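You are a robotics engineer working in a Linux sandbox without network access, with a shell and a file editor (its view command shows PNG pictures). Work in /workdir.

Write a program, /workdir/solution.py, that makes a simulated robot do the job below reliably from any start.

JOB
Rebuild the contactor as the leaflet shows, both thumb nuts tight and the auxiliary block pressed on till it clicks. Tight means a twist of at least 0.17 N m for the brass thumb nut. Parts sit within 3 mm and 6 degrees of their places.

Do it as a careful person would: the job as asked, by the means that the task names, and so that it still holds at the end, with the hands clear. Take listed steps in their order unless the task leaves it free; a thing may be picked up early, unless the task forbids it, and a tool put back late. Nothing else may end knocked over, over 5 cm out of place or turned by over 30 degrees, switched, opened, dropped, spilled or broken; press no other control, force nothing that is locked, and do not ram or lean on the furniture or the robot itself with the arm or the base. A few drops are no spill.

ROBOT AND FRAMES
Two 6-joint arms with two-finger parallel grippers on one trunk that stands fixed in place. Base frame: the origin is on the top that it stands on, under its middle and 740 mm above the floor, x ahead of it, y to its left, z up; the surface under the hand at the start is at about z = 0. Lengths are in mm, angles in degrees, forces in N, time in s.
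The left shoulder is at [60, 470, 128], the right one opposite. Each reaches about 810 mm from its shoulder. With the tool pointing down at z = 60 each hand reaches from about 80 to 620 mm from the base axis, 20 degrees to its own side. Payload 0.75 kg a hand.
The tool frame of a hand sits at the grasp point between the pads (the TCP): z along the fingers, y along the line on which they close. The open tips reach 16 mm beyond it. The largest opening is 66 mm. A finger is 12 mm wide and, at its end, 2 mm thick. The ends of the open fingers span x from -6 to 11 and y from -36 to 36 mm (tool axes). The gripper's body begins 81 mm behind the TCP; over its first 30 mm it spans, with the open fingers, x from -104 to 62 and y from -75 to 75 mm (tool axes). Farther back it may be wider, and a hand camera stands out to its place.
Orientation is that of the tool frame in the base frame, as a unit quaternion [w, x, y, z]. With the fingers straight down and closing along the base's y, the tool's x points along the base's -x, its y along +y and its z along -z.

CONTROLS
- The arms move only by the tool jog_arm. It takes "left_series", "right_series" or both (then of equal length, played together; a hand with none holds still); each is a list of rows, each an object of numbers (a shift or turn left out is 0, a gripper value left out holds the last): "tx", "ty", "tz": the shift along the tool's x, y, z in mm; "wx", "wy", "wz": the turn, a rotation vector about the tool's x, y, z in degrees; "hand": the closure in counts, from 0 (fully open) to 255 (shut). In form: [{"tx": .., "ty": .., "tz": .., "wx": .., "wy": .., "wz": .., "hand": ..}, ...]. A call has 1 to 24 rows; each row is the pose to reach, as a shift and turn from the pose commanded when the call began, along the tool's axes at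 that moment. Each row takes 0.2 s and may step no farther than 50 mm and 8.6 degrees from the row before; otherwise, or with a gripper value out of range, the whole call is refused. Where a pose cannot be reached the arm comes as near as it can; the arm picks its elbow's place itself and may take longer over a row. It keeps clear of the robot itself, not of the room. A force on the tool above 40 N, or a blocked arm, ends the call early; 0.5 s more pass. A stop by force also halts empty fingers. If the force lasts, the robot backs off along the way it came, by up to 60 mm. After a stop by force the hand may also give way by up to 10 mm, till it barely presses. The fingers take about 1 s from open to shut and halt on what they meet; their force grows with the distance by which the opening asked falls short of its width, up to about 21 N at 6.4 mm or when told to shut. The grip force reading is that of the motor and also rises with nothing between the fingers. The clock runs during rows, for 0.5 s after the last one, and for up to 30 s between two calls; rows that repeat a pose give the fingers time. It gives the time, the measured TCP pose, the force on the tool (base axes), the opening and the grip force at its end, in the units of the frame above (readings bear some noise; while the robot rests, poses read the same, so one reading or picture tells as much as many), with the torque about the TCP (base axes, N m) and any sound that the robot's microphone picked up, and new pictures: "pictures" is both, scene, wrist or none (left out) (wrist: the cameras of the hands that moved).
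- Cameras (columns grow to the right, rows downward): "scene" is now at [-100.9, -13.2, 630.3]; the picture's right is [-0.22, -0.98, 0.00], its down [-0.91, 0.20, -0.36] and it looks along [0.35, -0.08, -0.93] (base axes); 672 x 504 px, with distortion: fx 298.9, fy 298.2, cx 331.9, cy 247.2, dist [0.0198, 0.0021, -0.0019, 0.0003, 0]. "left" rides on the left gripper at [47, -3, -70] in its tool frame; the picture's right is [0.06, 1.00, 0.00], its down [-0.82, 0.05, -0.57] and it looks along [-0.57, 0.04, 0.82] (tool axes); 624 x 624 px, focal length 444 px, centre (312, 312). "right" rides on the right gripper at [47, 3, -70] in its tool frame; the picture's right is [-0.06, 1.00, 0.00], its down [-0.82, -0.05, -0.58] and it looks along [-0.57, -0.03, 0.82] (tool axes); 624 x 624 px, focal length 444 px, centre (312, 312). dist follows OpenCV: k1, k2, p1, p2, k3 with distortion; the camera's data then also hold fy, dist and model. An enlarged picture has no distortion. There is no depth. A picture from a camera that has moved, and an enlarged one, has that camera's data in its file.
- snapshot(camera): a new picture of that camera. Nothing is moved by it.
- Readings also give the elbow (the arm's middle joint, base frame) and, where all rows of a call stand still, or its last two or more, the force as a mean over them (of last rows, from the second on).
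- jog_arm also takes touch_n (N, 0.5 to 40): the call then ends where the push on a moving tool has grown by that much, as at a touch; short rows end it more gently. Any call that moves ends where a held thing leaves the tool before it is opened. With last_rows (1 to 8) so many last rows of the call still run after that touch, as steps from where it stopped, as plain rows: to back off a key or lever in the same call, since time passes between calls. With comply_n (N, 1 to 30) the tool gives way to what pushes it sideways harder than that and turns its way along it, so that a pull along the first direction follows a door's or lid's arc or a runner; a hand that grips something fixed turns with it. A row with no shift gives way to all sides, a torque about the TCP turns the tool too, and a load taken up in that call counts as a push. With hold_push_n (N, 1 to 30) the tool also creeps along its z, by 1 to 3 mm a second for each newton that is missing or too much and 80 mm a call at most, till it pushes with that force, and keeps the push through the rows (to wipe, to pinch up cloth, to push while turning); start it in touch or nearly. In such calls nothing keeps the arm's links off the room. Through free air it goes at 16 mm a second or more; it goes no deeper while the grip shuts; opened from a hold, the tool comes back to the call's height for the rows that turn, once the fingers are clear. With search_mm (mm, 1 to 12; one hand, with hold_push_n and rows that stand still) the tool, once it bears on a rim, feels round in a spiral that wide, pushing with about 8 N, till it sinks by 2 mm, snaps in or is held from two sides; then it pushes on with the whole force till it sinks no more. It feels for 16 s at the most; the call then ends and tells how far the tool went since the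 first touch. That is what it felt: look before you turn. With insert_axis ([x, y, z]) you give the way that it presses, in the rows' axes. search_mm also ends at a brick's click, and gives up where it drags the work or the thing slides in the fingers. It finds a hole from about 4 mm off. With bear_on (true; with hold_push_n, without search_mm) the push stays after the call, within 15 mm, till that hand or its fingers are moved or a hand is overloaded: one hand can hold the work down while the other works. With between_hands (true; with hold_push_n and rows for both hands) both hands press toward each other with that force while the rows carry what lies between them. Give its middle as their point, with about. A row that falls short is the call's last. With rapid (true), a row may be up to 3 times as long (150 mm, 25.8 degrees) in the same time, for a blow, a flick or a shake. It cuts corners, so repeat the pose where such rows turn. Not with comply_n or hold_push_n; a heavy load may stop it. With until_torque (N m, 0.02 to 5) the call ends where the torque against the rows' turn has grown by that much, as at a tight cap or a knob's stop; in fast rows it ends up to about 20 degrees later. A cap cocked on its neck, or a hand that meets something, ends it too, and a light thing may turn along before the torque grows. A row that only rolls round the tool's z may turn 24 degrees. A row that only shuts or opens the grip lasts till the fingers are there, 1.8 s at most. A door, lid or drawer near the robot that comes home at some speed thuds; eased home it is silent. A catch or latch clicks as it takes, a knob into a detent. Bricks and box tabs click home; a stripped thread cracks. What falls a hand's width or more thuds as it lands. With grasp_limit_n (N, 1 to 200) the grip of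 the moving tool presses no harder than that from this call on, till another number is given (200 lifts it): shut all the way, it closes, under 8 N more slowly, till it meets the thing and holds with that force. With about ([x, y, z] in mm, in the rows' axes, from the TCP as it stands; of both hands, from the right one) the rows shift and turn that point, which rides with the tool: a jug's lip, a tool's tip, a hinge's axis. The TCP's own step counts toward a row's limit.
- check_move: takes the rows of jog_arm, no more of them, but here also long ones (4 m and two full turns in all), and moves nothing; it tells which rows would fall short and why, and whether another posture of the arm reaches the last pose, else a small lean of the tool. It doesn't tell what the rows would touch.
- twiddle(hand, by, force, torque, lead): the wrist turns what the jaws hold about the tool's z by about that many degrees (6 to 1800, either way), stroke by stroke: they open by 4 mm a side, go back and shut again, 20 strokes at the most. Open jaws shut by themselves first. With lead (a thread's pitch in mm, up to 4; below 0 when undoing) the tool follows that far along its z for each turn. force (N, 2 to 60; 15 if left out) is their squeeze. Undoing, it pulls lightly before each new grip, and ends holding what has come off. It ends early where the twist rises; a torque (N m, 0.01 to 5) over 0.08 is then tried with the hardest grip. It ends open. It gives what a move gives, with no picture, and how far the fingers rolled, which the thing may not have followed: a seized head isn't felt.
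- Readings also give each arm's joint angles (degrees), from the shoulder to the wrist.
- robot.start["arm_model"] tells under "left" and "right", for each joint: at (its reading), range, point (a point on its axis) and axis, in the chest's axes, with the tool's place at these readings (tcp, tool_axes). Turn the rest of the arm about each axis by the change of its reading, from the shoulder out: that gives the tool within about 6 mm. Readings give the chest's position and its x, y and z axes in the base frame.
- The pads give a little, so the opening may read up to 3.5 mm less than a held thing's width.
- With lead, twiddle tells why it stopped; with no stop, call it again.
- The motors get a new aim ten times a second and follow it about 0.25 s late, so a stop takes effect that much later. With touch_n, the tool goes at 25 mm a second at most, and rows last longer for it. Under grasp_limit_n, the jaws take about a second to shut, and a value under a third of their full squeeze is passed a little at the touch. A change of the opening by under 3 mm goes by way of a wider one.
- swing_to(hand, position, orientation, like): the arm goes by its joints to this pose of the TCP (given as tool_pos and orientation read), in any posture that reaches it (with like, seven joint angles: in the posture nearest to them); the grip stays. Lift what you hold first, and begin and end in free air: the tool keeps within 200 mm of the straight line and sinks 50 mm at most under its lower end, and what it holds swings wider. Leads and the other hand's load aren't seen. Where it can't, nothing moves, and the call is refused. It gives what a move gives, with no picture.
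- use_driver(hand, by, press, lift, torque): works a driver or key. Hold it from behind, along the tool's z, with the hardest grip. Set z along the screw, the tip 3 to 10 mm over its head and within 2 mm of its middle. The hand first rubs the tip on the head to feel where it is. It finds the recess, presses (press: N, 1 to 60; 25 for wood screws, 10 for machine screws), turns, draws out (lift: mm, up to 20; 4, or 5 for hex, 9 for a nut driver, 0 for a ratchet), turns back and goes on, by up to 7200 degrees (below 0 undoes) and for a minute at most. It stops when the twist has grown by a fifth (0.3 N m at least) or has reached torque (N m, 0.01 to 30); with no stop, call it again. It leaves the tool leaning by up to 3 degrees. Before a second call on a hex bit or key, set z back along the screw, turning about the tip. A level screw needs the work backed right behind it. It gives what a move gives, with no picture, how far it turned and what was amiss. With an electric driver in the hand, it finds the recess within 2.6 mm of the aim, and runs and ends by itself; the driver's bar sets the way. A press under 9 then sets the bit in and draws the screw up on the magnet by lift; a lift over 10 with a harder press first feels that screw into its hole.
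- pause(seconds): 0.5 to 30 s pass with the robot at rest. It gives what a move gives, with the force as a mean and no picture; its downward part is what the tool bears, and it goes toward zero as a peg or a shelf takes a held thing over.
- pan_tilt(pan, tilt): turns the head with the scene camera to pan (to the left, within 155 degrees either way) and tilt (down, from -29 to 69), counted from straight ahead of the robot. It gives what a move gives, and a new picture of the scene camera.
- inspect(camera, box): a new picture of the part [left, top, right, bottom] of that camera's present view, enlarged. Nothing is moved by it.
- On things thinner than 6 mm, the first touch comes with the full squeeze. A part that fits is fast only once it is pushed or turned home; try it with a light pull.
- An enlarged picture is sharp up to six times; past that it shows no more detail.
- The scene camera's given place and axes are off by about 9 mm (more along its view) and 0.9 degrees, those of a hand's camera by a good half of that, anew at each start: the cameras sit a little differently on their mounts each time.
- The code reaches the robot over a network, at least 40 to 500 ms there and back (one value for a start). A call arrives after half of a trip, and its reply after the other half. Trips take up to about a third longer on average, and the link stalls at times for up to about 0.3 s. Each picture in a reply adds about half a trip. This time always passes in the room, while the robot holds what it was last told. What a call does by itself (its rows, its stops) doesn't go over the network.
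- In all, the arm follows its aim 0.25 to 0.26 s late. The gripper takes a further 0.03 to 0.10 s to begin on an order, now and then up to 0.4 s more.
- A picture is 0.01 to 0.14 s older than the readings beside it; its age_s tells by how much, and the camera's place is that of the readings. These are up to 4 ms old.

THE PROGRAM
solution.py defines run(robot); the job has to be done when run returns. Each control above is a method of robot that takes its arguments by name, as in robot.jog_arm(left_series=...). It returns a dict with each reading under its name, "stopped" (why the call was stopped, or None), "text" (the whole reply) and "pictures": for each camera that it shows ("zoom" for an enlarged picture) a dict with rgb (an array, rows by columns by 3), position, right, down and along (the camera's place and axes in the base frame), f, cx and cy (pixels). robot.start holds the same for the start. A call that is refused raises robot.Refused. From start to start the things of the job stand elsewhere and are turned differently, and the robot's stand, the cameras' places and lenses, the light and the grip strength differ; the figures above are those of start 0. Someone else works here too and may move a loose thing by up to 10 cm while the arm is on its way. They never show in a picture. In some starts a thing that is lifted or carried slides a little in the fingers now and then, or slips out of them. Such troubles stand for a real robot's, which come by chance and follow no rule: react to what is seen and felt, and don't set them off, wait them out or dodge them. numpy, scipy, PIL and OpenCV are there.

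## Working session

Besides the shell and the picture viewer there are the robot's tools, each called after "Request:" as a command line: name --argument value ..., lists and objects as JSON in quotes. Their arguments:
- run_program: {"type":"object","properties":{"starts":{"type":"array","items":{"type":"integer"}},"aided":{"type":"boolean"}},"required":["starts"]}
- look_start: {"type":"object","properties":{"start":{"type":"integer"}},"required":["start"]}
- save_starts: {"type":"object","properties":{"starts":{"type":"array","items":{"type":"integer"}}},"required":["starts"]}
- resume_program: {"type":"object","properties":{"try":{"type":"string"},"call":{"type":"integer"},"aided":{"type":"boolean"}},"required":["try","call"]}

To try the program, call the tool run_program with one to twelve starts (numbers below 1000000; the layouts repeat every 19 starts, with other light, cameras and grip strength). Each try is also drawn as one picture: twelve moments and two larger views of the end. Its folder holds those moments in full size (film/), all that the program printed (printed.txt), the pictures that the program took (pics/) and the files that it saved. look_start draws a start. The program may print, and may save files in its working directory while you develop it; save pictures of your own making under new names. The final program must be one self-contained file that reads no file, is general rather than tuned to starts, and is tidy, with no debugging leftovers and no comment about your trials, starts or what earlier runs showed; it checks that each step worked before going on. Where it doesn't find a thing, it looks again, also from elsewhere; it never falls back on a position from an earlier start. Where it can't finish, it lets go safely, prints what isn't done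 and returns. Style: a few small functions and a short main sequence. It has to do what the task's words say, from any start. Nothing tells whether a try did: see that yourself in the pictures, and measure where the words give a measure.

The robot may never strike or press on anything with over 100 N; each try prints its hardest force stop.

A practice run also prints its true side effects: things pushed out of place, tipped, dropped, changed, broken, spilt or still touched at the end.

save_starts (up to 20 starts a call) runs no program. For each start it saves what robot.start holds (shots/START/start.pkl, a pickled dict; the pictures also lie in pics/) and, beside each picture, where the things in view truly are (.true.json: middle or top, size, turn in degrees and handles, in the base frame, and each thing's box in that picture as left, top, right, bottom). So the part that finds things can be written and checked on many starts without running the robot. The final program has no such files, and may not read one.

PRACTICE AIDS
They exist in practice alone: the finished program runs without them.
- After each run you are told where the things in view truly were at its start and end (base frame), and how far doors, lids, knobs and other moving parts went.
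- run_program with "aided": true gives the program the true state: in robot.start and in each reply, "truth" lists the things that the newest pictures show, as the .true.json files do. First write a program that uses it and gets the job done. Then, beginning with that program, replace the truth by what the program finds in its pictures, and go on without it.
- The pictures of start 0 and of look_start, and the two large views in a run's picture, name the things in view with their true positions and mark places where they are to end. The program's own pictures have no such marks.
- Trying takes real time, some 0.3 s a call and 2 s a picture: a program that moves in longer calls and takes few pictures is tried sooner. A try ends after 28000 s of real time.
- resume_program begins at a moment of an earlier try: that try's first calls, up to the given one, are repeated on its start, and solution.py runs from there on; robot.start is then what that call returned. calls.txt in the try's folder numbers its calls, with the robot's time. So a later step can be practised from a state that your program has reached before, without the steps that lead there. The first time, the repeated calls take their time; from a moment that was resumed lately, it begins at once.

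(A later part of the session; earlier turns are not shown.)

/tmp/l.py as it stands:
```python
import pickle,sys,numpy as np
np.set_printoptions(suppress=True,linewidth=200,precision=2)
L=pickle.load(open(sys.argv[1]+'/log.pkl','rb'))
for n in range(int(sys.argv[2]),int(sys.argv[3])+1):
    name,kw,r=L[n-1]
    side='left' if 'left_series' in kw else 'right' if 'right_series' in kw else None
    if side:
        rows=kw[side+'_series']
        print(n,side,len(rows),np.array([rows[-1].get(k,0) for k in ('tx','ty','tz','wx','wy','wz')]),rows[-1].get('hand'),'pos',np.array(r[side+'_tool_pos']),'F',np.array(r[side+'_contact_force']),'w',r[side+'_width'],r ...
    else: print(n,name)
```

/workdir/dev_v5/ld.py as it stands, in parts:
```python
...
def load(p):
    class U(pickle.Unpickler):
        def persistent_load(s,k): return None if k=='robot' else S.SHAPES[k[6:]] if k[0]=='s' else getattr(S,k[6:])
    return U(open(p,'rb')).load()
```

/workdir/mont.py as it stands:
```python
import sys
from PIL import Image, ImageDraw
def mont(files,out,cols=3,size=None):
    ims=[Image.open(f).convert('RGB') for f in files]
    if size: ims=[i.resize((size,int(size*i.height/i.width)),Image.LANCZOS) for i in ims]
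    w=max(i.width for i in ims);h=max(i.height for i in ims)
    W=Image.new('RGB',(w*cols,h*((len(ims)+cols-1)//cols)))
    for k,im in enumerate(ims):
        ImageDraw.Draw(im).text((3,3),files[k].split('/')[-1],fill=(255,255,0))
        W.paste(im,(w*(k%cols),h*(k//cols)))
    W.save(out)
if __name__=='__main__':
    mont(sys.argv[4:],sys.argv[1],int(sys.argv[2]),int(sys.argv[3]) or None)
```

```bash
cd /workdir; awk '$1>=1026 && $1<=1080' runs/032_start3/printed.txt | grep -v -E "chi|^ *$" | sed -E 's/ sd \[.*//; s/ +/ /g' | cut -c1-150 | head -70; python3 mont.py /tmp/m.png 3 620 runs/032_start3/fits/1247.jpg runs/032_start3/fits/1250.jpg runs/032_start3/fits/1050.jpg
```

```text
1026 fit nut 0.77 [-0.04 -0.02 0.05 -0.18 -0.28 0.04]
1026 fit nut 0.78 [ 0.01 -0.05 0.02 -0.26 -0.43 0.06]
1026 load 22.7 [ 1.39 -0.52 -1.21 -1.13 0.76 0.44]
1026 fit base 0.76 [ 1.27 2.04 0.8 0.36 -0.3 -0.66]
1027 sink [-3.97 1.84 -7.25 0. -0.25 -0.65] -1.26 [ 1.1 10.6 1.6] False
1028 sink [-2.5 2.59 -7.48 -0.22 -0.15 -0.54] -1.44 [2. 9.2 1.5] True
1029 sink [-2.11 1.79 -7.76 -0.02 0.01 -0.32] -1.27 [1.2 9.1 1.4] True
1030 sink [-2.44 1.88 -7.17 -0.04 -0.31 -0.3 ] 0.53 [0.7 9.4 1.7] False
1031 sink [ 0.13 2.89 -3.66 -0.26 -0.06 -0.25] 0 [ 0.9 10.5 1.8] False
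1032 sink [ 0.51 1.29 -3.8 0.03 0.18 0.02] 0.07 [-0.4 1.2 -1.2] True
1033 sink [ 0.04 1.36 -5.53 0.12 0.09 0.1 ] 1.86 [-0.2 -4.1 -2.7] True
1034 sink [-1.8 -0.1 -7.61 0.04 -0.3 0.27] 4.39 [-0.2 -3.5 -1.8] True
1035 sink [-2.8 -0.56 -7.84 0.12 -0.55 0.35] 7.13 [-0.4 -2.3 -1.3] False
1036 sink [-1.84 -0.45 -8.23 -0.12 -0.3 0.29] 9.61 [-0.9 -8.4 -2.2] False
1037 sink [-2.35 -0.78 -8.29 -0.08 -0.4 -0.04] 12.23 [-0.6 -0.1 0.7] False
1038 sink [ -5.18 -1.14 -14.46 -0.1 -0.73 -0.09] 0.83 [1.1 2.7 0.4] False
1039 sink [ -4.14 -1.44 -10.18 -0.1 -0.73 -0.07] 0 [0.4 5.3 1.1] False
1040 sink [-1.99 -2.02 -7.4 0.18 -0.15 0.02] 0 [0.4 0.1 0. ] False
1041 sink [-1.28 -2.17 -7.79 0.26 -0.07 0.01] 2.39 [-0.3 -0.8 -0.7] False
1042 sink [-1.36 -1.64 -7.69 0.12 -0.07 0.13] 4.55 [ 0.2 -3.9 -0.2] False
1043 sink [-2.59 -1.62 -7.56 0.11 -0.39 0.13] 7.0 [-0.3 1.3 1.3] False
1044 sink [-2.73 -1.24 -6.82 0. -0.48 -0.01] 8.6 [0.5 1.4 1.4] False
1045 sink [-0.6 -1.44 -4.38 0.03 0.02 0.06] 0 [-0.2 -4.4 1.2] False
1046 sink [-0.98 -1.36 -4.27 0.03 0.02 0.05] 1.5 [0.3 1.6 3.8] False
1047 sink [-0.96 -1.27 -4.27 0.12 -0.07 0.14] 3.0 [0.9 0.9 7.6] False
1048 sink [-1.04 -1.15 -4.25 0.12 -0.07 0.14] 3.0 [0.3 1.7 8. ] False
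1049 sink [-1.4 -0.97 -4.16 0.12 -0.07 0.14] 2.99 [0.6 0.9 6.6] False
1050 fit nut 0.78 [-0.27 0.16 0.24 0.3 0.22 0.16]
1050 fit nut 0.79 [-0.32 0.18 0.27 0.35 0.34 0.32]
1050 load 22.7 [ 1.5 -0.55 -1.5 -1.37 1.06 0.33]
1050 fit base 0.69 [ 0.21 0.58 -0.11 -0. 0.03 0.08]
1050 seen [-0.22 -0.45 6.38 0.38 0.09 -0.02]
1054 fit nut 0.78 [ 0.13 -0.06 -0.13 -0.1 -0.04 0.21]
1054 fit nut 0.79 [ 0.07 -0.05 -0.07 -0.15 -0. 0.44]
1054 load 22.7 [ 1.43 -0.54 -1.35 -1.34 0.99 0.11]
1054 fit base 0.74 [ 0.07 0.08 0.03 0.04 -0.06 -0.07]
1055 sink [-3.67 -0.36 -8.03 0.09 -0.42 -0.33] -0.84 [ 2.3 10.9 0.6] False
1056 sink [-3.23 1.09 -6.82 0.24 -0.44 -0.41] 0.34 [ 1. 10.2 1.9] False
1057 sink [-1.36 2.15 -4.37 0. -0.18 -0.46] 0 [ 2.2 10.8 1.7] False
1058 sink [-0.98 2.59 -4.49 -0.12 0.01 -0.22] 0.0 [0.1 3.7 0.7] True
1059 sink [-1.06 2.48 -4.68 -0.21 -0.08 -0.27] 0.21 [ 1.3 5. -0.7] True
1060 sink [-1.13 1.16 -4.73 -0.1 -0.16 0.04] 0.31 [ 0.1 4.9 -1. ] True
1061 sink [-1.53 0.92 -4.82 -0.12 -0.16 -0.12] 2.01 [1.4 8.1 0.2] False
1062 sink [-0.91 -0.02 -4.95 0.13 -0.09 -0.16] 3.49 [-0.1 5.3 0.4] False
1063 sink [-1.15 -0.08 -4.99 0.13 -0.1 -0.16] 5.09 [-0.4 2.5 -0.6] False
1064 sink [-1. -0.32 -5.04 -0.01 -0.08 0.02] 6.6 [-0.9 4.1 0.8] False
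1065 sink [-1.24 -0.38 -5.07 -0.01 -0.08 0.02] 8.2 [-0.4 1.4 -0.1] False
1066 sink [-1.91 -0.37 -5.2 -0. -0.25 0.12] 10.01 [-0.5 1.5 0.6] False
1067 sink [ -4.07 -0.63 -12.3 -0.26 -0.32 0.07] 0.65 [0.1 4. 1.7] False
1068 sink [-3.27 -1.25 -9.06 -0.01 -0.41 0.14] 0 [1.7 5.9 1. ] False
1069 sink [-1.12 -1.28 -4.14 0.09 -0.17 0.15] 0 [0.4 7.5 3.3] False
1070 sink [-1.1 -1.18 -4.16 0.01 -0.25 0.16] 1.51 [0.3 3.5 2. ] False
1071 sink [ 0.39 -0.58 -4.9 -0.13 0.25 0.23] 3.3 [-0.7 -6.7 -3.6] False
1072 sink [ 0.02 -0.94 -5.2 -0.04 0.16 0.31] 5.19 [-0.9 -8.1 -1.8] False
1073 sink [-1.16 -1.3 -4.64 0.11 -0.01 0.29] 6.49 [-0.3 -6.3 -1.4] False
1074 sink [-3.75 -1.51 -3.93 0.15 -0.91 0.25] 8.03 [0.8 4.4 2.8] False
1075 sink [-3.11 -1.22 -4.11 0.15 -0.58 0.14] 9.51 [ 0.1 -2.1 2.9] False
1076 sink [-2.41 -1.35 -4.19 0.23 -0.5 0.13] 10.9 [0.1 1.6 4. ] False
1077 sink [-1.66 -1.5 -4.39 0.25 -0.18 0.12] 12.39 [1.9 2.2 3.9] False
1078 sink [-1.55 -1.52 -4.34 0.01 -0.25 0.16] 13.81 [ 0.8 -2.1 2.3] False
1079 fit nut 0.79 [-0.19 0.08 0.18 0.09 0.06 -0.08]
1079 fit nut 0.79 [-0.2 0.09 0.19 0.09 0.11 -0.21]
1079 load 22.7 [ 1.54 -0.55 -1.57 -1.39 1.07 0.21]
1079 fit base 0.69 [ 0.24 0.09 0.21 -0.02 -0.04 0.09]
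1079 seen [-1.24 0.68 3.63 0.7 0.41 -0.29]
```

View /tmp/m.png

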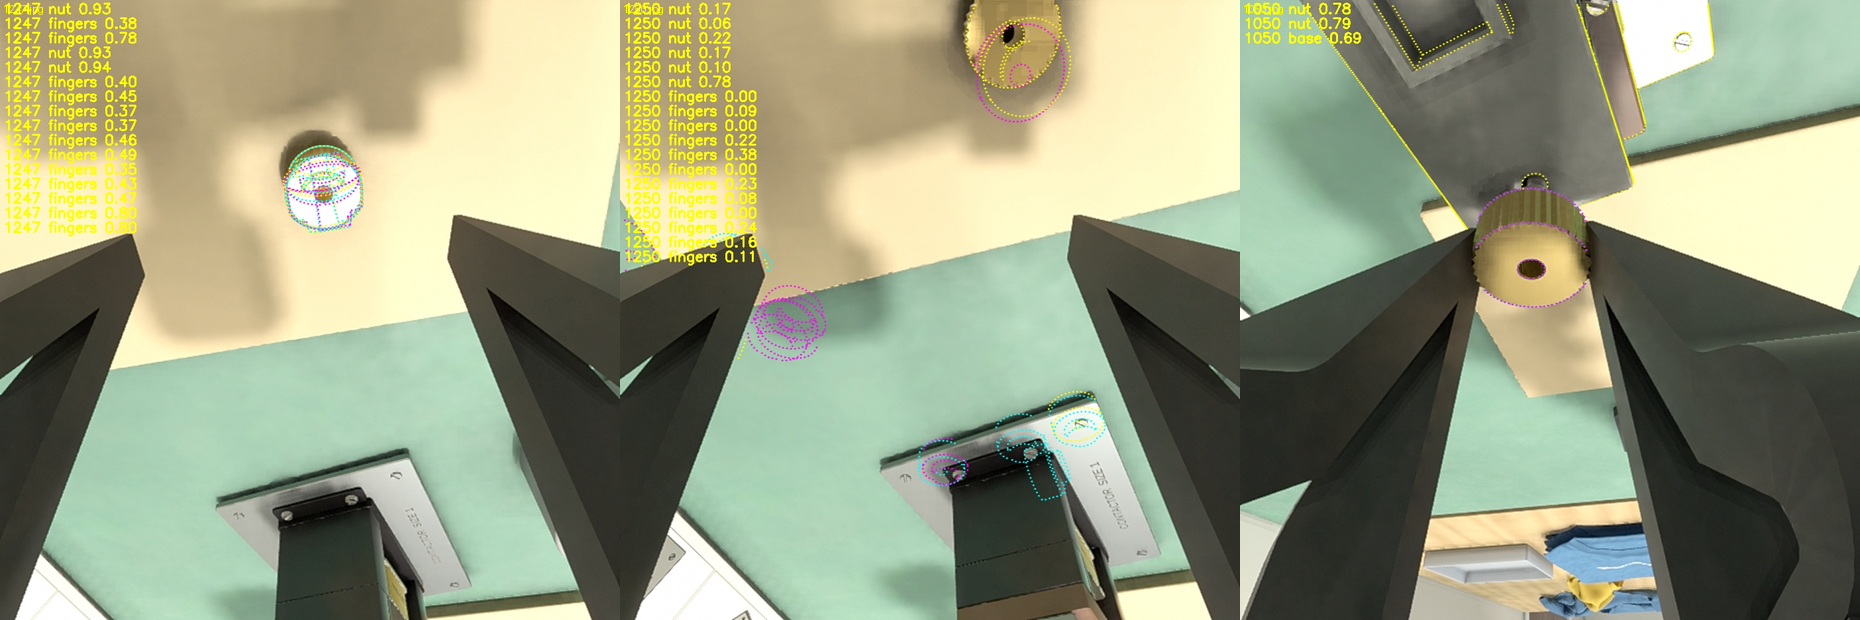

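```bash
cd /workdir; cat > /tmp/st.py <<'E'
import pickle,sys,re,glob,numpy as np
for R in sorted(glob.glob('runs/03[0-2]_start*')):
    try: L=pickle.load(open(R+'/log.pkl','rb'))
    except Exception as e: continue
    out=[];cur=None;lean=None
    for l in open(R+'/printed.txt'):
        w=l.split()
        if len(w)>2 and w[1]=='=====': cur=w[2]+w[3]; out.append('\n  '+cur+':')
        if len(w)>2 and w[1]=='lean': lean=w[2]
        if len(w)>2 and w[1]=='seen':
            n=int(w[0]); name,kw,r=L[n-1]; side='left' if 'left_series' in kw else 'right'
            z=float(re.findall(r'-?\d+\.\d*',l.split('seen')[1])[2])
            out.append('%s e%d l%s z%.1f |'%(side[0],r[side+'_joint angles'][3],lean,z))
    print(R,' '.join(out).replace('\n ',''))
E
python3 /tmp/st.py | cut -c1-1100
```

```text
runs/031_start0  deck0: r e89 l0 z0.3 |  hood0: r e87 l0 z2.0 |  nut46: r e71 l0 z3.0 |  block0: r e85 l0 z1.1 |
runs/031_start18  deck0: r e87 l0 z0.8 |  hood0: r e86 l0 z1.8 |  nut46: r e59 l20 z-1.8 |  nut-46: r e73 l20 z-0.8 |  block0: r e59 l15 z1.1 |
runs/031_start3  core0:
runs/031_start4  core0: r e83 l0 z0.1 |  coil0: r e83 l0 z0.0 |  armature0: r e77 l0 z5.5 | r e78 l0 z3.4 |  deck0: l e73 l0 z37.1 | l e75 l0 z22.3 | l e73 l0 z22.0 | l e70 l0 z21.8 | l e68 l0 z21.1 | l e64 l0 z20.3 | l e75 l0 z21.4 | l e72 l0 z21.6 | l e69 l0 z19.7 | l e60 l0 z22.3 | l e59 l0 z20.1 | l e51 l0 z22.0 | l e75 l0 z21.7 | l e74 l0 z19.9 | l e67 l0 z19.6 | l e58 l0 z21.5 | l e55 l0 z20.6 | l e50 l0 z20.0 | l e76 l0 z20.6 | l e70 l0 z19.7 | l e63 l0 z19.9 | l e54 l0 z22.1 | l e53 l0 z20.0 | l e44 l0 z20.8 |
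runs/032_start1  core0: l e83 l0 z3.5 |  coil0: l e80 l0 z0.0 |  armature0: l e77 l0 z0.1 |  deck0: r e78 l0 z0.2 |  bridge-22: l e64 l0 z-0.1 |  bridge0: l e62 l10 z-0.4 |  bridge22: l e73 l5 z0.7 |  hood0: r e77 l0 z-0.4 |  nut-46: r e87 l0 z-0.4 |  nut46: r e29 l-15 z4.6 | r e37 l-15 z13.1 | r e38 l-15 z7.0 | r e41 l-15 z4.7 | r e33 l-15 z6.1 | r e33 l-15 z5.8 | r e34 l-15 z7.2 | r e35 l-15 z7.3 | r e34 l-15 z6.4 | r e39 l-15 z4.3 | r e31 l-15 z1.0 |  block0: r e54 l-15 z0.2 |
runs/032_start18  core0: l e69 l0 z0.2 |  coil0: l e74 l-5 z0.6 |  armature0: l e71 l-5 z0.3 |  deck0: r e87 l0 z0.3 |  bridge-22: l e70 l-10 z-0.8 |  bridge0: l e68 l-5 z-0.3 |  bridge22: l e70 l0 z0.2 |  hood0: r e85 l0 z1.6 |  nut-46: r e73 l20 z-0.6 |  nut46: r e50 l-15 z0.9 |  block0: r e46 l20 z1.3 |
runs/032_start3  core0: l e97 l0 z4.3 | l e97 l0 z0.2 |  coil0: l e101 l-5 z0.3 |  armature0: l e98 l-5 z8.5 | l e98 l-5 z0.3 |  deck0: r e69 l-10 z-0.2 |  bridge-22: l e84 l0 z-0.0 |  bridge0: l e75 l15 z0.4 |  bridge22: l e82 l15 z0.2 |  hood0: r e67 l-10 z-1.7 |  nut-46: r e61 l5 z-0.5 |  nut46: r e49 l-15 z6.4 | r e49 l-15 z3.6 | r e49 l-15 z6.8 | r e51 l-15 z8.9 | r e52 l-15 z6.5 | r e52 l-15 z6.1 | r e51 l-15 z7.2 | r e52 l-15 z0.5 |  block0: r e59 l-10 z0.7 |
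runs/032_start4  core0: r e83 l0 z-0.0 |  coil0: r e82 l0 z0.2 |  armature0: r e79 l0 z0.4 |  deck0: l e78 l0 z-0.2 |  bridge-22: r e83 l0 z-0.0 |  bridge0: r e71 l5 z0.5 |  bridge22: r e64 l5 z0.4 |  hood0: l e76 l0 z-0.3 |  nut-46: l e63 l-5 z-0.2 |  nut46: l e95 l5 z6.5 | l e96 l5 z-0.1 |  block0: l e76 l10 z0.8 |
```

```bash
cd /workdir; grep -l search_mm dev*/*.py; grep -l "search_mm" runs/*/calls.txt | head; grep -h "search_mm" dev*/*.py | cut -c1-220 | sort -u | head; cat dev/main_exp.py | head -40; for s in 4 18; do grep -E "nut is down|wrench|AFTER|LONG|UNTIL|TWIDDLED|CAL|LOOSENED|rolled" runs/032_start$s/printed.txt | sed -E 's/ +/ /g' | cut -c1-700 | head -24; done
```

```text
_survey=Job.survey; _place=Job.place; _tighten=Job.tighten
DROPS={}
def survey(job):
    _survey(job)
    by=job.base.pose[1,3]
    if abs(by-60)<5:
        STEPS[:]=STEPS[:3]; DROPS.update(core=[((0,-50,0),15)],coil=[((0,-55,0),25)],armature=[((45,0,0),25)])
    elif abs(by+48)<4:
        STEPS[:]=[('deck',0),('hood',0),('nut',46),('block',0)]; DROPS.update(nut=['over',((0,0,0),40)],block=[((0,-55,0),15),((50,0,0),15)]); Job.tighten=lambda *a:None
    elif abs(by+40)<4:
        STEPS[:]=[('deck',0),('hood',0),('nut',46),('nut',-46),('block',0)]; DROPS.update(deck=[((0,0,0),60)],hood=[((15,0,0),60)])
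def place(job,arm,part,seat):
    if DROPS.get(part.kind):
        d=DROPS[part.kind].pop(0); note('DROP',part.kind,d)
        if d=='over':
            bench=job.bench(arm,part); job.put_down(arm,bench)
            for lie in ((0,90),(0,180)):
                job.pick(arm,part,part.hold(33)); job.put_down(arm,level(arm.picked_at),part.hold(-47)@arm.load); part.lay(part.pose,lie); part.round=False
        else:
            if part.kind in SMALL: arm.move(raised(job.bench(arm,part),50)@pose(turn=(0,0,-90*arm.sign))@part.hold(0))
            arm.move(raised(arm.pose,d[1])@pose(turn=d[0])); arm.grip(66)
        raise Trouble('dev drop')
    return _place(job,arm,part,seat)
Job.survey=survey; Job.place=place
_run=run
def _before(robot): pass
def run(robot):
    robot=_Spy(robot)
    try:
        _run(robot)
    finally:
        _pk.dump(_LOG,open('log.pkl','wb'))
        print(' '*2500)
 597 rolled 189.97 -0.08 22.8 [0.1 1.5 3.7]
 605 rolled 189.74 -0.08 22.9 [ 0.8 -1.1 2.5]
 607 rolled 189.28 -0.06 22.6 [-0.8 0.6 -0.7]
 610 rolled 189.44 -0.1 23.0 [0.1 2. 1.5]
 612 rolled 189.57 -0.05 22.5 [0. 1. 0.6]
 614 rolled 189.45 -0.08 23.3 [0.1 1.5 0.9]
 617 rolled 189.66 -0.07 22.7 [0.3 2.2 0.6]
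 619 rolled 189.29 -0.09 22.9 [-0.4 2.8 1.2]
 621 rolled 189.67 -0.09 22.7 [0.5 1.7 0.2]
 624 rolled 189.24 -0.04 22.5 [-0.3 3.4 2.8]
 626 rolled 189.5 -0.1 22.8 [-0.5 1. -0.4]
 628 rolled 69.75 0.16 22.7 [ 0.1 -0.1 0.8]
 640 wrench [0.19 0.21 0.2 0.15 0.2 0.23 0.28 0.31 0.24 0.16]
A nut is down, with a twist of 0.20 N m.
 642 AFTER (-52, 89, [126, -3])
 645 LOOSENED (-39, 90, [126, -2]) 0.16
 717 CAL 3:0.19/0.09@-39,89 7:0.22/0.12@-43,89 11:0.27/0.10@-46,89 15:0.29/0.14@-50,89 19:0.36/0.14@-53,89 23:0.32/0.14@-56,89 27:0.41/0.17@-59,89 31:0.16/0.09@-59,89 35:0.18/0.15@-59,88 39:0.29/0.16@-59,88 43:0.23/0.13@-60,88 47:0.13/0.05@-60,88 51:0.19/0.13@-60,88 55:0.10/0.12@-60,88 57:-0.01/-0.06@-59,88 61:0.07/0.07@-59,88 65:0.04/0.09@-59,88 69:0.05/0.06@-59,88 73:0.09/0.07@-59,88 77:0.05/0.05@-59,88 81:0.06/0.04@-59,88 85:0.09/0.04@-59,88 89:0.06/0.04@-59,88 93:0.06/0.02@-59,88 [-0.5 -1.8 -0.3]
 719 AFTER CAL None
 760 rolled 4.88 0.15 23.2 [-1. -0.9 -0.6]
 772 wrench [0.21 0.21 0.22 0.2 0.15 0.1 0.2 0.25 0.18 0.2 ]
A nut is down, with a twist of 0.15 N m.
 774 rolled 5.11 0.27 23.0 [ 1.1 -1.8 0.5]
 786 wrench [0.2 0.17 0.2 0.17 0.21 0.11 0.24 0.17 0.15 0.15]
A nut is down, with a twist of 0.14 N m.
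 651 rolled 189.69 -0.1 22.8 [ 0.5 -0.2 2.3]
 653 rolled 189.35 -0.06 22.5 [ 1.4 4.2 -0.2]
 660 rolled 189.79 -0.09 22.5 [-0.6 -0.1 3.2]
 663 rolled 189.77 -0.06 22.8 [ 0.6 3.3 -0.4]
 665 rolled 189.54 -0.07 22.9 [1.2 3. 1.5]
 667 rolled 189.44 -0.05 22.9 [0.6 0.8 0.2]
 670 rolled 189.18 -0.12 22.5 [0. 2.9 0. ]
 672 rolled 189.28 -0.05 22.7 [ 1.3 1.9 -0.1]
 674 rolled 189.51 -0.07 22.6 [ 0.5 2.2 -0.6]
 677 rolled 189.64 -0.07 23.0 [ 0.1 2.3 -0.5]
 679 rolled 189.26 -0.09 23.1 [-0.7 2. 0.8]
 681 rolled 73.58 0.22 22.5 [-0.1 -2. 0.4]
 693 wrench [0.16 0.15 0.21 0.23 0.2 0.14 0.18 0.24 0.27 0.19]
A nut is down, with a twist of 0.17 N m.
 695 AFTER (-14, -96, [164, -41])
 698 LOOSENED (36, -96, [164, -41]) 0.12
 770 CAL 3:0.11/0.06@33,-96 7:0.09/0.04@29,-96 11:0.08/0.04@24,-96 15:0.10/0.10@21,-96 19:0.12/0.10@17,-96 23:0.10/0.12@13,-96 27:0.18/0.09@9,-96 31:0.09/0.09@5,-96 35:0.14/0.08@1,-96 39:0.15/0.10@-2,-96 43:0.19/0.11@-5,-96 47:0.18/0.05@-7,-96 51:0.23/0.09@-9,-96 55:0.10/0.11@-9,-96 59:0.19/0.10@-10,-96 63:0.13/0.10@-10,-96 67:0.17/0.10@-10,-96 71:0.18/0.13@-11,-96 74:0.23/0.12@-12,-96 79:0.25/0.12@-13,-96 83:0.14/0.10@-13,-96 86:0.20/0.13@-14,-96 91:0.23/0.10@-14,-96 95:0.21/0.13@-15,-96 [-1.8 -6.1 0.3]
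 772 AFTER CAL (-15, -96, [165, -40])
 775 LONG (-27, -95, [168, -37]) 0.04
 814 rolled 12.07 0.16 22.9 [-1.2 0.6 0.4]
 826 wrench [0.17 0.16 0.23 0.3 0.24 0.15 0.22 0.22 0.36 0.23]
A nut is down, with a twist of 0.22 N m.
 828 AFTER (-29, -96, [171, -20])
 830 LONG (-31, -120, [194, -21]) 0.03
```

```bash
cd /workdir; for s in 1 3 4 18; do echo == $s; grep -E "nut is down|AFTER|LONG|UNTIL|TWIDDLED|LOOSENED|twiddle|fingers rolled|strokes:" runs/032_start$s/printed.txt | sed -E 's/ +/ /g; s/A nut is down, with a twist of/DOWN/; s/the twist at the wrist rose to the torque asked for/ROSE/; s/TEXT //' | cut -c1-90 | tr '\n' ';' | cut -c1-1500; echo; done; python3 - <<'E'
import pickle
L=pickle.load(open('/workdir/runs/032_start4/log.pkl','rb'))
for k,(n,kw,r) in enumerate(L):
    if n=='twiddle': print(k+1,L[k-1][2]['time'],{a:b for a,b in r.items() if a in('time','stopped','fingers rolled','strokes','left_width')}, [a for a in r])
E
```

```text
== 1
DOWN 0.23 N m.; 704 AFTER (-76, -70, [143, 0]); 707 LOOSENED (-61, -70, [143, 1]) 0.15; 781 AFTER CAL (-90, -71, [147, 11]); 805 LONG (-91, -70, [156, 20]) 0.06;DOWN 0.24 N m.; 852 AFTER (-93, -69, [157, 35]); 865 LONG (-93, -67, [166, 45]) 0.06;DOWN 0.15 N m.;DOWN 0.14 N m.;DOWN 0.15 N m.;DOWN 0.17 N m.; 974 AFTER (-96, -66, [165, 57]); 982 LONG (-97, -90, [189, 59]) -0.18;DOWN 0.16 N m.;DOWN 0.17 N m.;1045 AFTER (-98, -91, [189, 61]);1069 LONG (-98, -89, [193, 57]) 0.03;1083 UNTIL 0.2 (-98, -89, [193, 78]) -0.05 59.11;DOWN 0.21 N m.;1129 AFTER (-99, -91, [190, 94]);1135 LONG (-99, -94, [186, 97]) -0.21;1148 UNTIL 0.2 (-99, -94, [186, 94]) 0.15 24.31;1164 UNTIL 0.27 (-99, -94, [185, 94]) -0.19 59.63;1168 STOPPED twiddle the force on the tool changed by as much as was asked; the commanded ;1168 fingers rolled: 39.0;1168 strokes: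 1;1169 TWIDDLED (-99, -91, [191, 88]) -0.01 66.0;DOWN 0.20 N m.;1846 AFTER (145, -88, [186, 91]);1848 LONG (140, -92, [190, 90]) -0.29;1857 UNTIL 0.2 (139, -91, [189, 91]) 0.13 14.02;1861 UNTIL 0.27 (139, -92, [190, 91]) -0.19 58.97;1876 fingers rolled: 60.0;1876 strokes: 1;1877 TWIDDLED (138, -92, [190, 91]) -0.03 36.0;

== 3
DOWN 0.22 N m.; 848 AFTER (-46, -76, [158, 62]); 855 LOOSENED (-15, -75, [158, 62]) 0.18; 929 AFTER CAL (-49, -77, [158, 63]); 946 LONG (-51, -81, [155, 67]) -0.26; 981 UNTIL 0.2 (-51, -80, [155, 65]) 0.14 4.22; 985 UNTIL 0.27 (-51, -81, [155, 66]) 0.14 6.16; 991 STOPPED twiddle ROSE; 991 fingers rolled: 5.0; 991 strokes: 2; 992 TWIDDLED (-51, -81, [155, 66]) 0.05 36.4;DOWN 0.15 N m.;DOWN 0.21 N m.;1500 AFTER (73, -81, [154, 71]);1502 LONG (69, -84, [157, 69]) -0.09;1512 UNTIL 0.2 (69, -84, [157, 69]) 0.18 3.85;1516 UNTIL 0.27 (68, -84, [157, 70]) 0.13 27.24;1522 STOPPED twiddle ROSE;1522 fingers rolled: 0.0;1522 strokes: 2;1523 TWIDDLED (68, -84, [157, 70]) 0.03 35.4;

== 4
DOWN 0.20 N m.; 642 AFTER (-52, 89, [126, -3]); 645 LOOSENED (-39, 90, [126, -2]) 0.16; 719 AFTER CAL None;DOWN 0.15 N m.;DOWN 0.14 N m.;DOWN 0.21 N m.; 802 AFTER (-64, 84, [126, 29]); 804 LONG (-64, 82, [129, 37]) 0.03; 814 UNTIL 0.2 (-65, 80, [130, 44]) 0.12 57.17; 829 UNTIL 0.27 (-67, 79, [130, 47]) -0.29 58.91; 843 STOPPED twiddle ROSE; 843 fingers rolled: 20.0; 843 strokes: 2; 844 TWIDDLED (-67, 79, [130, 47]) 0.05 35.7;DOWN 0.16 N m.;DOWN 0.16 N m.;DOWN 0.18 N m.;1030 AFTER (-28, 79, [130, 49]);1037 LONG (-31, 77, [132, 47]) -0.13;1049 UNTIL 0.2 (-32, 76, [133, 49]) -0.08 59.97;1058 UNTIL 0.27 (-33, 76, [133, 49]) -0.21 59.45;1073 STOPPED twiddle ROSE;1073 fingers rolled: 59.0;1073 strokes: 2;1074 TWIDDLED (-35, 76, [134, 45]) -0.05 65.4;

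== 18
DOWN 0.17 N m.; 695 AFTER (-14, -96, [164, -41]); 698 LOOSENED (36, -96, [164, -41]) 0.12; 772 AFTER CAL (-15, -96, [165, -40]); 775 LONG (-27, -95, [168, -37]) 0.04;DOWN 0.22 N m.; 828 AFTER (-29, -96, [171, -20]); 830 LONG (-31, -120, [194, -21]) 0.03;DOWN 0.32 N m.; 876 AFTER (-34, -124, [193, -8]); 878 LONG (-34, -125, [196, 0]) 0.03;DOWN 0.19 N m.; 929 AFTER (-35, -128, [196, 4]); 947 LONG (-36, -131, [198, 9]) 0.04;DOWN 0.20 N m.; 991 AFTER (-37, -136, [198, 23]); 993 LONG (-38, -140, [202, 28]) 0.05;DOWN 0.22 N m.;1073 AFTER (-38, -149, [203, 40]);DOWN 0.20 N m.;1133 AFTER (-39, -151, [203, 43]);1158 LONG (-39, -152, [209, 40]) 0.06;DOWN 0.23 N m.;1208 AFTER (-40, -158, [212, 52]);1210 LONG (-40, -159, [218, 55]) 0.06;DOWN 0.16 N m.;DOWN 0.18 N m.;1280 AFTER (-41, -162, [216, 59]);1287 LONG (-42, -160, [225, 59]) 0.04;1308 UNTIL 0.2 (-41, -166, [237, 82]) -0.13 59.47;1312 UNTIL 0.27 (-41, -166, [237, 82]) -0.21 59.27;1316 STOPPED twiddle ROSE;1316 fingers rolled: 30.0;1316 strokes: 2;1317 TWIDDLED (-42, -166, [237, 82]) 0.02 35.5;DOWN 0.20 N m.;1518 AFTER (103, -170, [230, 73]);1520 LONG (92, -173, [233, 72]) -0.16;1535 UNTIL 0.2 (91, -173, [233, 72]) 0.15 15.53;1551 UNTIL 0.27 (90, -172, [233, 73]) 0.11 51.64;1564 fingers rolled: 60.0;1564 strokes: 1;1565 TWIDDLED (89, -172, [233, 74]) -0.02 36.3;

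843 1471.5 {'stopped': 'the twist at the wrist rose to the torque asked for', 'time': 1485.3, 'left_width': 65.8, 'fingers rolled': 20.0, 'strokes': 2} ['stopped', 'text', 'time', 'left_tool_pos', 'left_orientation', 'left_contact_force', 'left_mean force', 'left_moment', 'left_width', 'left_finger_force', 'left_joint angles', 'left_elbow', 'right_tool_pos', 'right_orientation', 'right_contact_force', 'right_mean force', 'right_moment', 'right_width', 'right_finger_force', 'right_joint angles', 'right_elbow', 'chest position', 'chest axes', 'head pan, tilt', 'fingers rolled', 'strokes']
1073 1948.3 {'stopped': 'the twist at the wrist rose to the torque asked for', 'time': 1981.4, 'left_width': 65.4, 'fingers rolled': 59.0, 'strokes': 2} ['stopped', 'text', 'time', 'left_tool_pos', 'left_orientation', 'left_contact_force', 'left_mean force', 'left_moment', 'left_width', 'left_finger_force', 'left_joint angles', 'left_elbow', 'right_tool_pos', 'right_orientation', 'right_contact_force', 'right_mean force', 'right_moment', 'right_width', 'right_finger_force', 'right_joint angles', 'right_elbow', 'chest position', 'chest axes', 'head pan, tilt', 'fingers rolled', 'strokes']
```

```bash
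cd /workdir; awk '($1>=535 && $1<=600) || ($1>=1320 && $1<=1400) || /Mishap/' runs/032_start18/printed.txt | grep -v -E "sink|fit|chi|^ *$|every row" | sed -E 's/ sd \[.*//; s/ +/ /g' | cut -c1-250 | head -40; python3 /tmp/l.py runs/032_start18 549 556; python3 /tmp/l.py runs/032_start18 1356 1362
```

```text
Mishap: the hood left the fingers.
 542 load 42.1 [ 0.13 -0.21 -1.38 0.13 0.54 0.22]
 542 seen [ 0.2 0.41 1.64 2.09 0.52 -0.05]
 547 seated 0.76 [-0.14 0.01 0.19 0.28 0.02 0.12]
 547 ===== nut -46 152
 547 lean 20
 548 TEXT right hand would fall short: row 2, 3 (row 2: the arm would meet the robot's body; short by 5.0 mm and 0.0 degrees; no clear posture reaches the last pose from here; it does with the tool turned by [13.0, 8.0, -3.0] degrees about the base a
 549 TEXT right hand would fall short: row 2, 3 (row 2: the arm would meet the robot's body; short by 4.0 mm and 0.0 degrees; no clear posture reaches the last pose from here; it does with the tool turned by [13.0, 8.0, -3.0] degrees about the base a
 553 TEXT right hand out of reach, approached as far as the arm can: row 4 (row 4: the arm would meet the robot's body; short by 7.0 mm and 0.0 degrees)
Mishap: the right arm met something.
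 554 mishap TRUE nut 11 -348 foot 10 tilt 0 yaw -97 | nut 73 -355 foot 10 tilt 0 yaw -97
 565 search base 0.79 [-0.3 -0. 0.14 0. 0. 0.01]
 565 from the head [(0.89, array([ 71.64, -358.27, 7.76, -0.68])), (0.2, array([319.59, 14.91, 8.89, -1.23])), (0.14, array([ -1.09, -46.3 , 5.29, -89.3 ]))]
 566 TEXT right hand would fall short: row 3 (row 3: the arm would meet the robot's body; short by 17.0 mm and 0.0 degrees; no clear posture reaches the last pose from here)
 567 TEXT right hand would fall short: row 3 (row 3: the arm would meet the robot's body; short by 16.0 mm and 0.0 degrees; no clear posture reaches the last pose from here)
 568 TEXT right hand would fall short: row 3 (row 3: the arm would meet the robot's body; short by 15.0 mm and 0.0 degrees; no clear posture reaches the last pose from here; it does with the tool turned by [24.0, 17.0, -7.0] degrees about the base ax
 569 TEXT right hand would fall short: row 3 (row 3: the arm would meet the robot's body; short by 14.0 mm and 0.0 degrees; no clear posture reaches the last pose from here; it does with the tool turned by [24.0, 17.0, -7.0] degrees about the base ax
 570 TEXT right hand would fall short: row 3 (row 3: the arm would meet the robot's body; short by 13.0 mm and 0.0 degrees; no clear posture reaches the last pose from here; it does with the tool turned by [2.0, 13.0, -6.0] degrees about the base axe
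 571 TEXT right hand would fall short: row 3 (row 3: the arm would meet the robot's body; short by 12.0 mm and 0.0 degrees; no clear posture reaches the last pose from here; it does with the tool turned by [-9.0, 11.0, -6.0] degrees about the base ax
 572 TEXT right hand would fall short: row 3 (row 3: the arm would meet the robot's body; short by 10.0 mm and 0.0 degrees; another posture of the arm reaches the last pose)
 576 EXAMINE nut [ 71.64 -358.27 7.76 0. 0. -0.68] [([11.0, -348.0, 18.0], -97.0, 0), ([73.0, -355.0, 18.0], -97.0, 0)]
 576 sighted 0.97 [ 75.01 -357.18 12.41 0. 0. 0.09]
 576 lies [(31, 0.97, (0, 0), 3), (25, 0.97, (0, 180), 1), (2, 0.46, (0, -90), 7)]
 576 lean 20
 577 TEXT right hand would fall short: row 3 (row 3: the arm would meet the robot's body; short by 17.0 mm and 0.0 degrees; no clear posture reaches the last pose from here; it does with the tool turned by [13.0, 8.0, -3.0] degrees about the base axe
 578 TEXT right hand would fall short: row 3 (row 3: the arm would meet the robot's body; short by 15.0 mm and 0.0 degrees; no clear posture reaches the last pose from here; it does with the tool turned by [13.0, 8.0, -3.0] degrees about the base axe
 582 TEXT right hand would fall short: row 1, 2, 3 (row 1: the arm would meet the robot's body; short by 6.0 mm and 1.0 degrees; no clear posture reaches the last pose from here)
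 583 TEXT right hand would fall short: row 1, 2, 3 (row 1: the arm would meet the robot's body; short by 3.0 mm and 0.0 degrees; no clear posture reaches the last pose from here)
 584 TEXT right hand would fall short: row 2, 3 (row 2: the arm would meet the robot's body; short by 12.0 mm and 0.0 degrees; no clear posture reaches the last pose from here; it does with the tool turned by [13.0, 7.0, -3.0] degrees about the base 
 596 grip [ 0.13 0.42 0. 0.01 -0.02 -0.2 ] [0.7 1.5 1.8] 0.0
 599 TEXT right hand would fall short: row 2, 3 (row 2: the arm would meet the robot's body; short by 4.0 mm and 0.0 degrees; no clear posture reaches the last pose from here)
 600 TEXT right hand would fall short: row 3 (row 3: the arm would meet the robot's body; short by 10.0 mm and 0.0 degrees; no clear posture reaches the last pose from here; it does with the tool turned by [13.0, 7.0, -3.0] degrees about the base axe
Mishap: the contactor is not where it was.
Mishap: the contactor is not where it was.
Mishap: the contactor is not where it was.
Mishap: the contactor is not where it was.
Mishap: the contactor is not where it was.
Mishap: the contactor is not where it was.
Mishap: the contactor is not where it was.
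Mishap: the contactor is not where it was.
1356 right 1 [-3.54 -6.26 -4.41 -0.47  0.18 -0.15] None pos [287.2  79.  133.3] F [ 3.4  4.8 -1.5] w 22.5 26.0 t 2177.8
1357 right 1 [-2.19 -3.01  0.7   0.34 -0.4  -0.79] None pos [284.8  72.4 124.8] F [5.7 8.8 0.9] w 22.5 26.0 t 2178.8
1358 right 1 [-0.07 -2.24 -3.   -0.53  0.37 -0.38] None pos [283.2  72.1 129. ] F [ 4.8 10.6  0.6] w 22.5 25.4 t 2179.8
1359 right 1 [ -8.89 -10.34   1.6   -0.33  -0.05  -0.08] None pos [277.1  59.2 127.2] F [5.  9.4 0.4] w 22.5 25.8 t 2180.8
1360 right 1 [-1.6  -0.61  1.12 -0.04 -0.09 -0.43] None pos [276.1  57.7 124.5] F [3.7 9.2 1.9] w 22.5 25.9 t 2181.8
1361 right 1 [-21.3  -23.94   5.44  -0.58  -0.62   0.39] None pos [264.6  28.6 118.9] F [4.3 6.7 1. ] w 22.5 26.0 t 2182.8
1362 snapshotTraceback (most recent call last):
  File "/tmp/l.py", line 9, in <module>
    print(n,side,len(rows),np.array([rows[-1].get(k,0) for k in ('tx','ty','tz','wx','wy','wz')]),rows[-1].get('hand'),'pos',np.array(r[side+'_tool_pos']),'F',np.array(r[side+'_contact_force']),'w',r[side+'_width'],r[side+'_finger_force'],'t',r['time'])
                                                                                                                                      ~^^^^^^^^^^^^^^^^^^
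KeyError: 'right_tool_pos'
```

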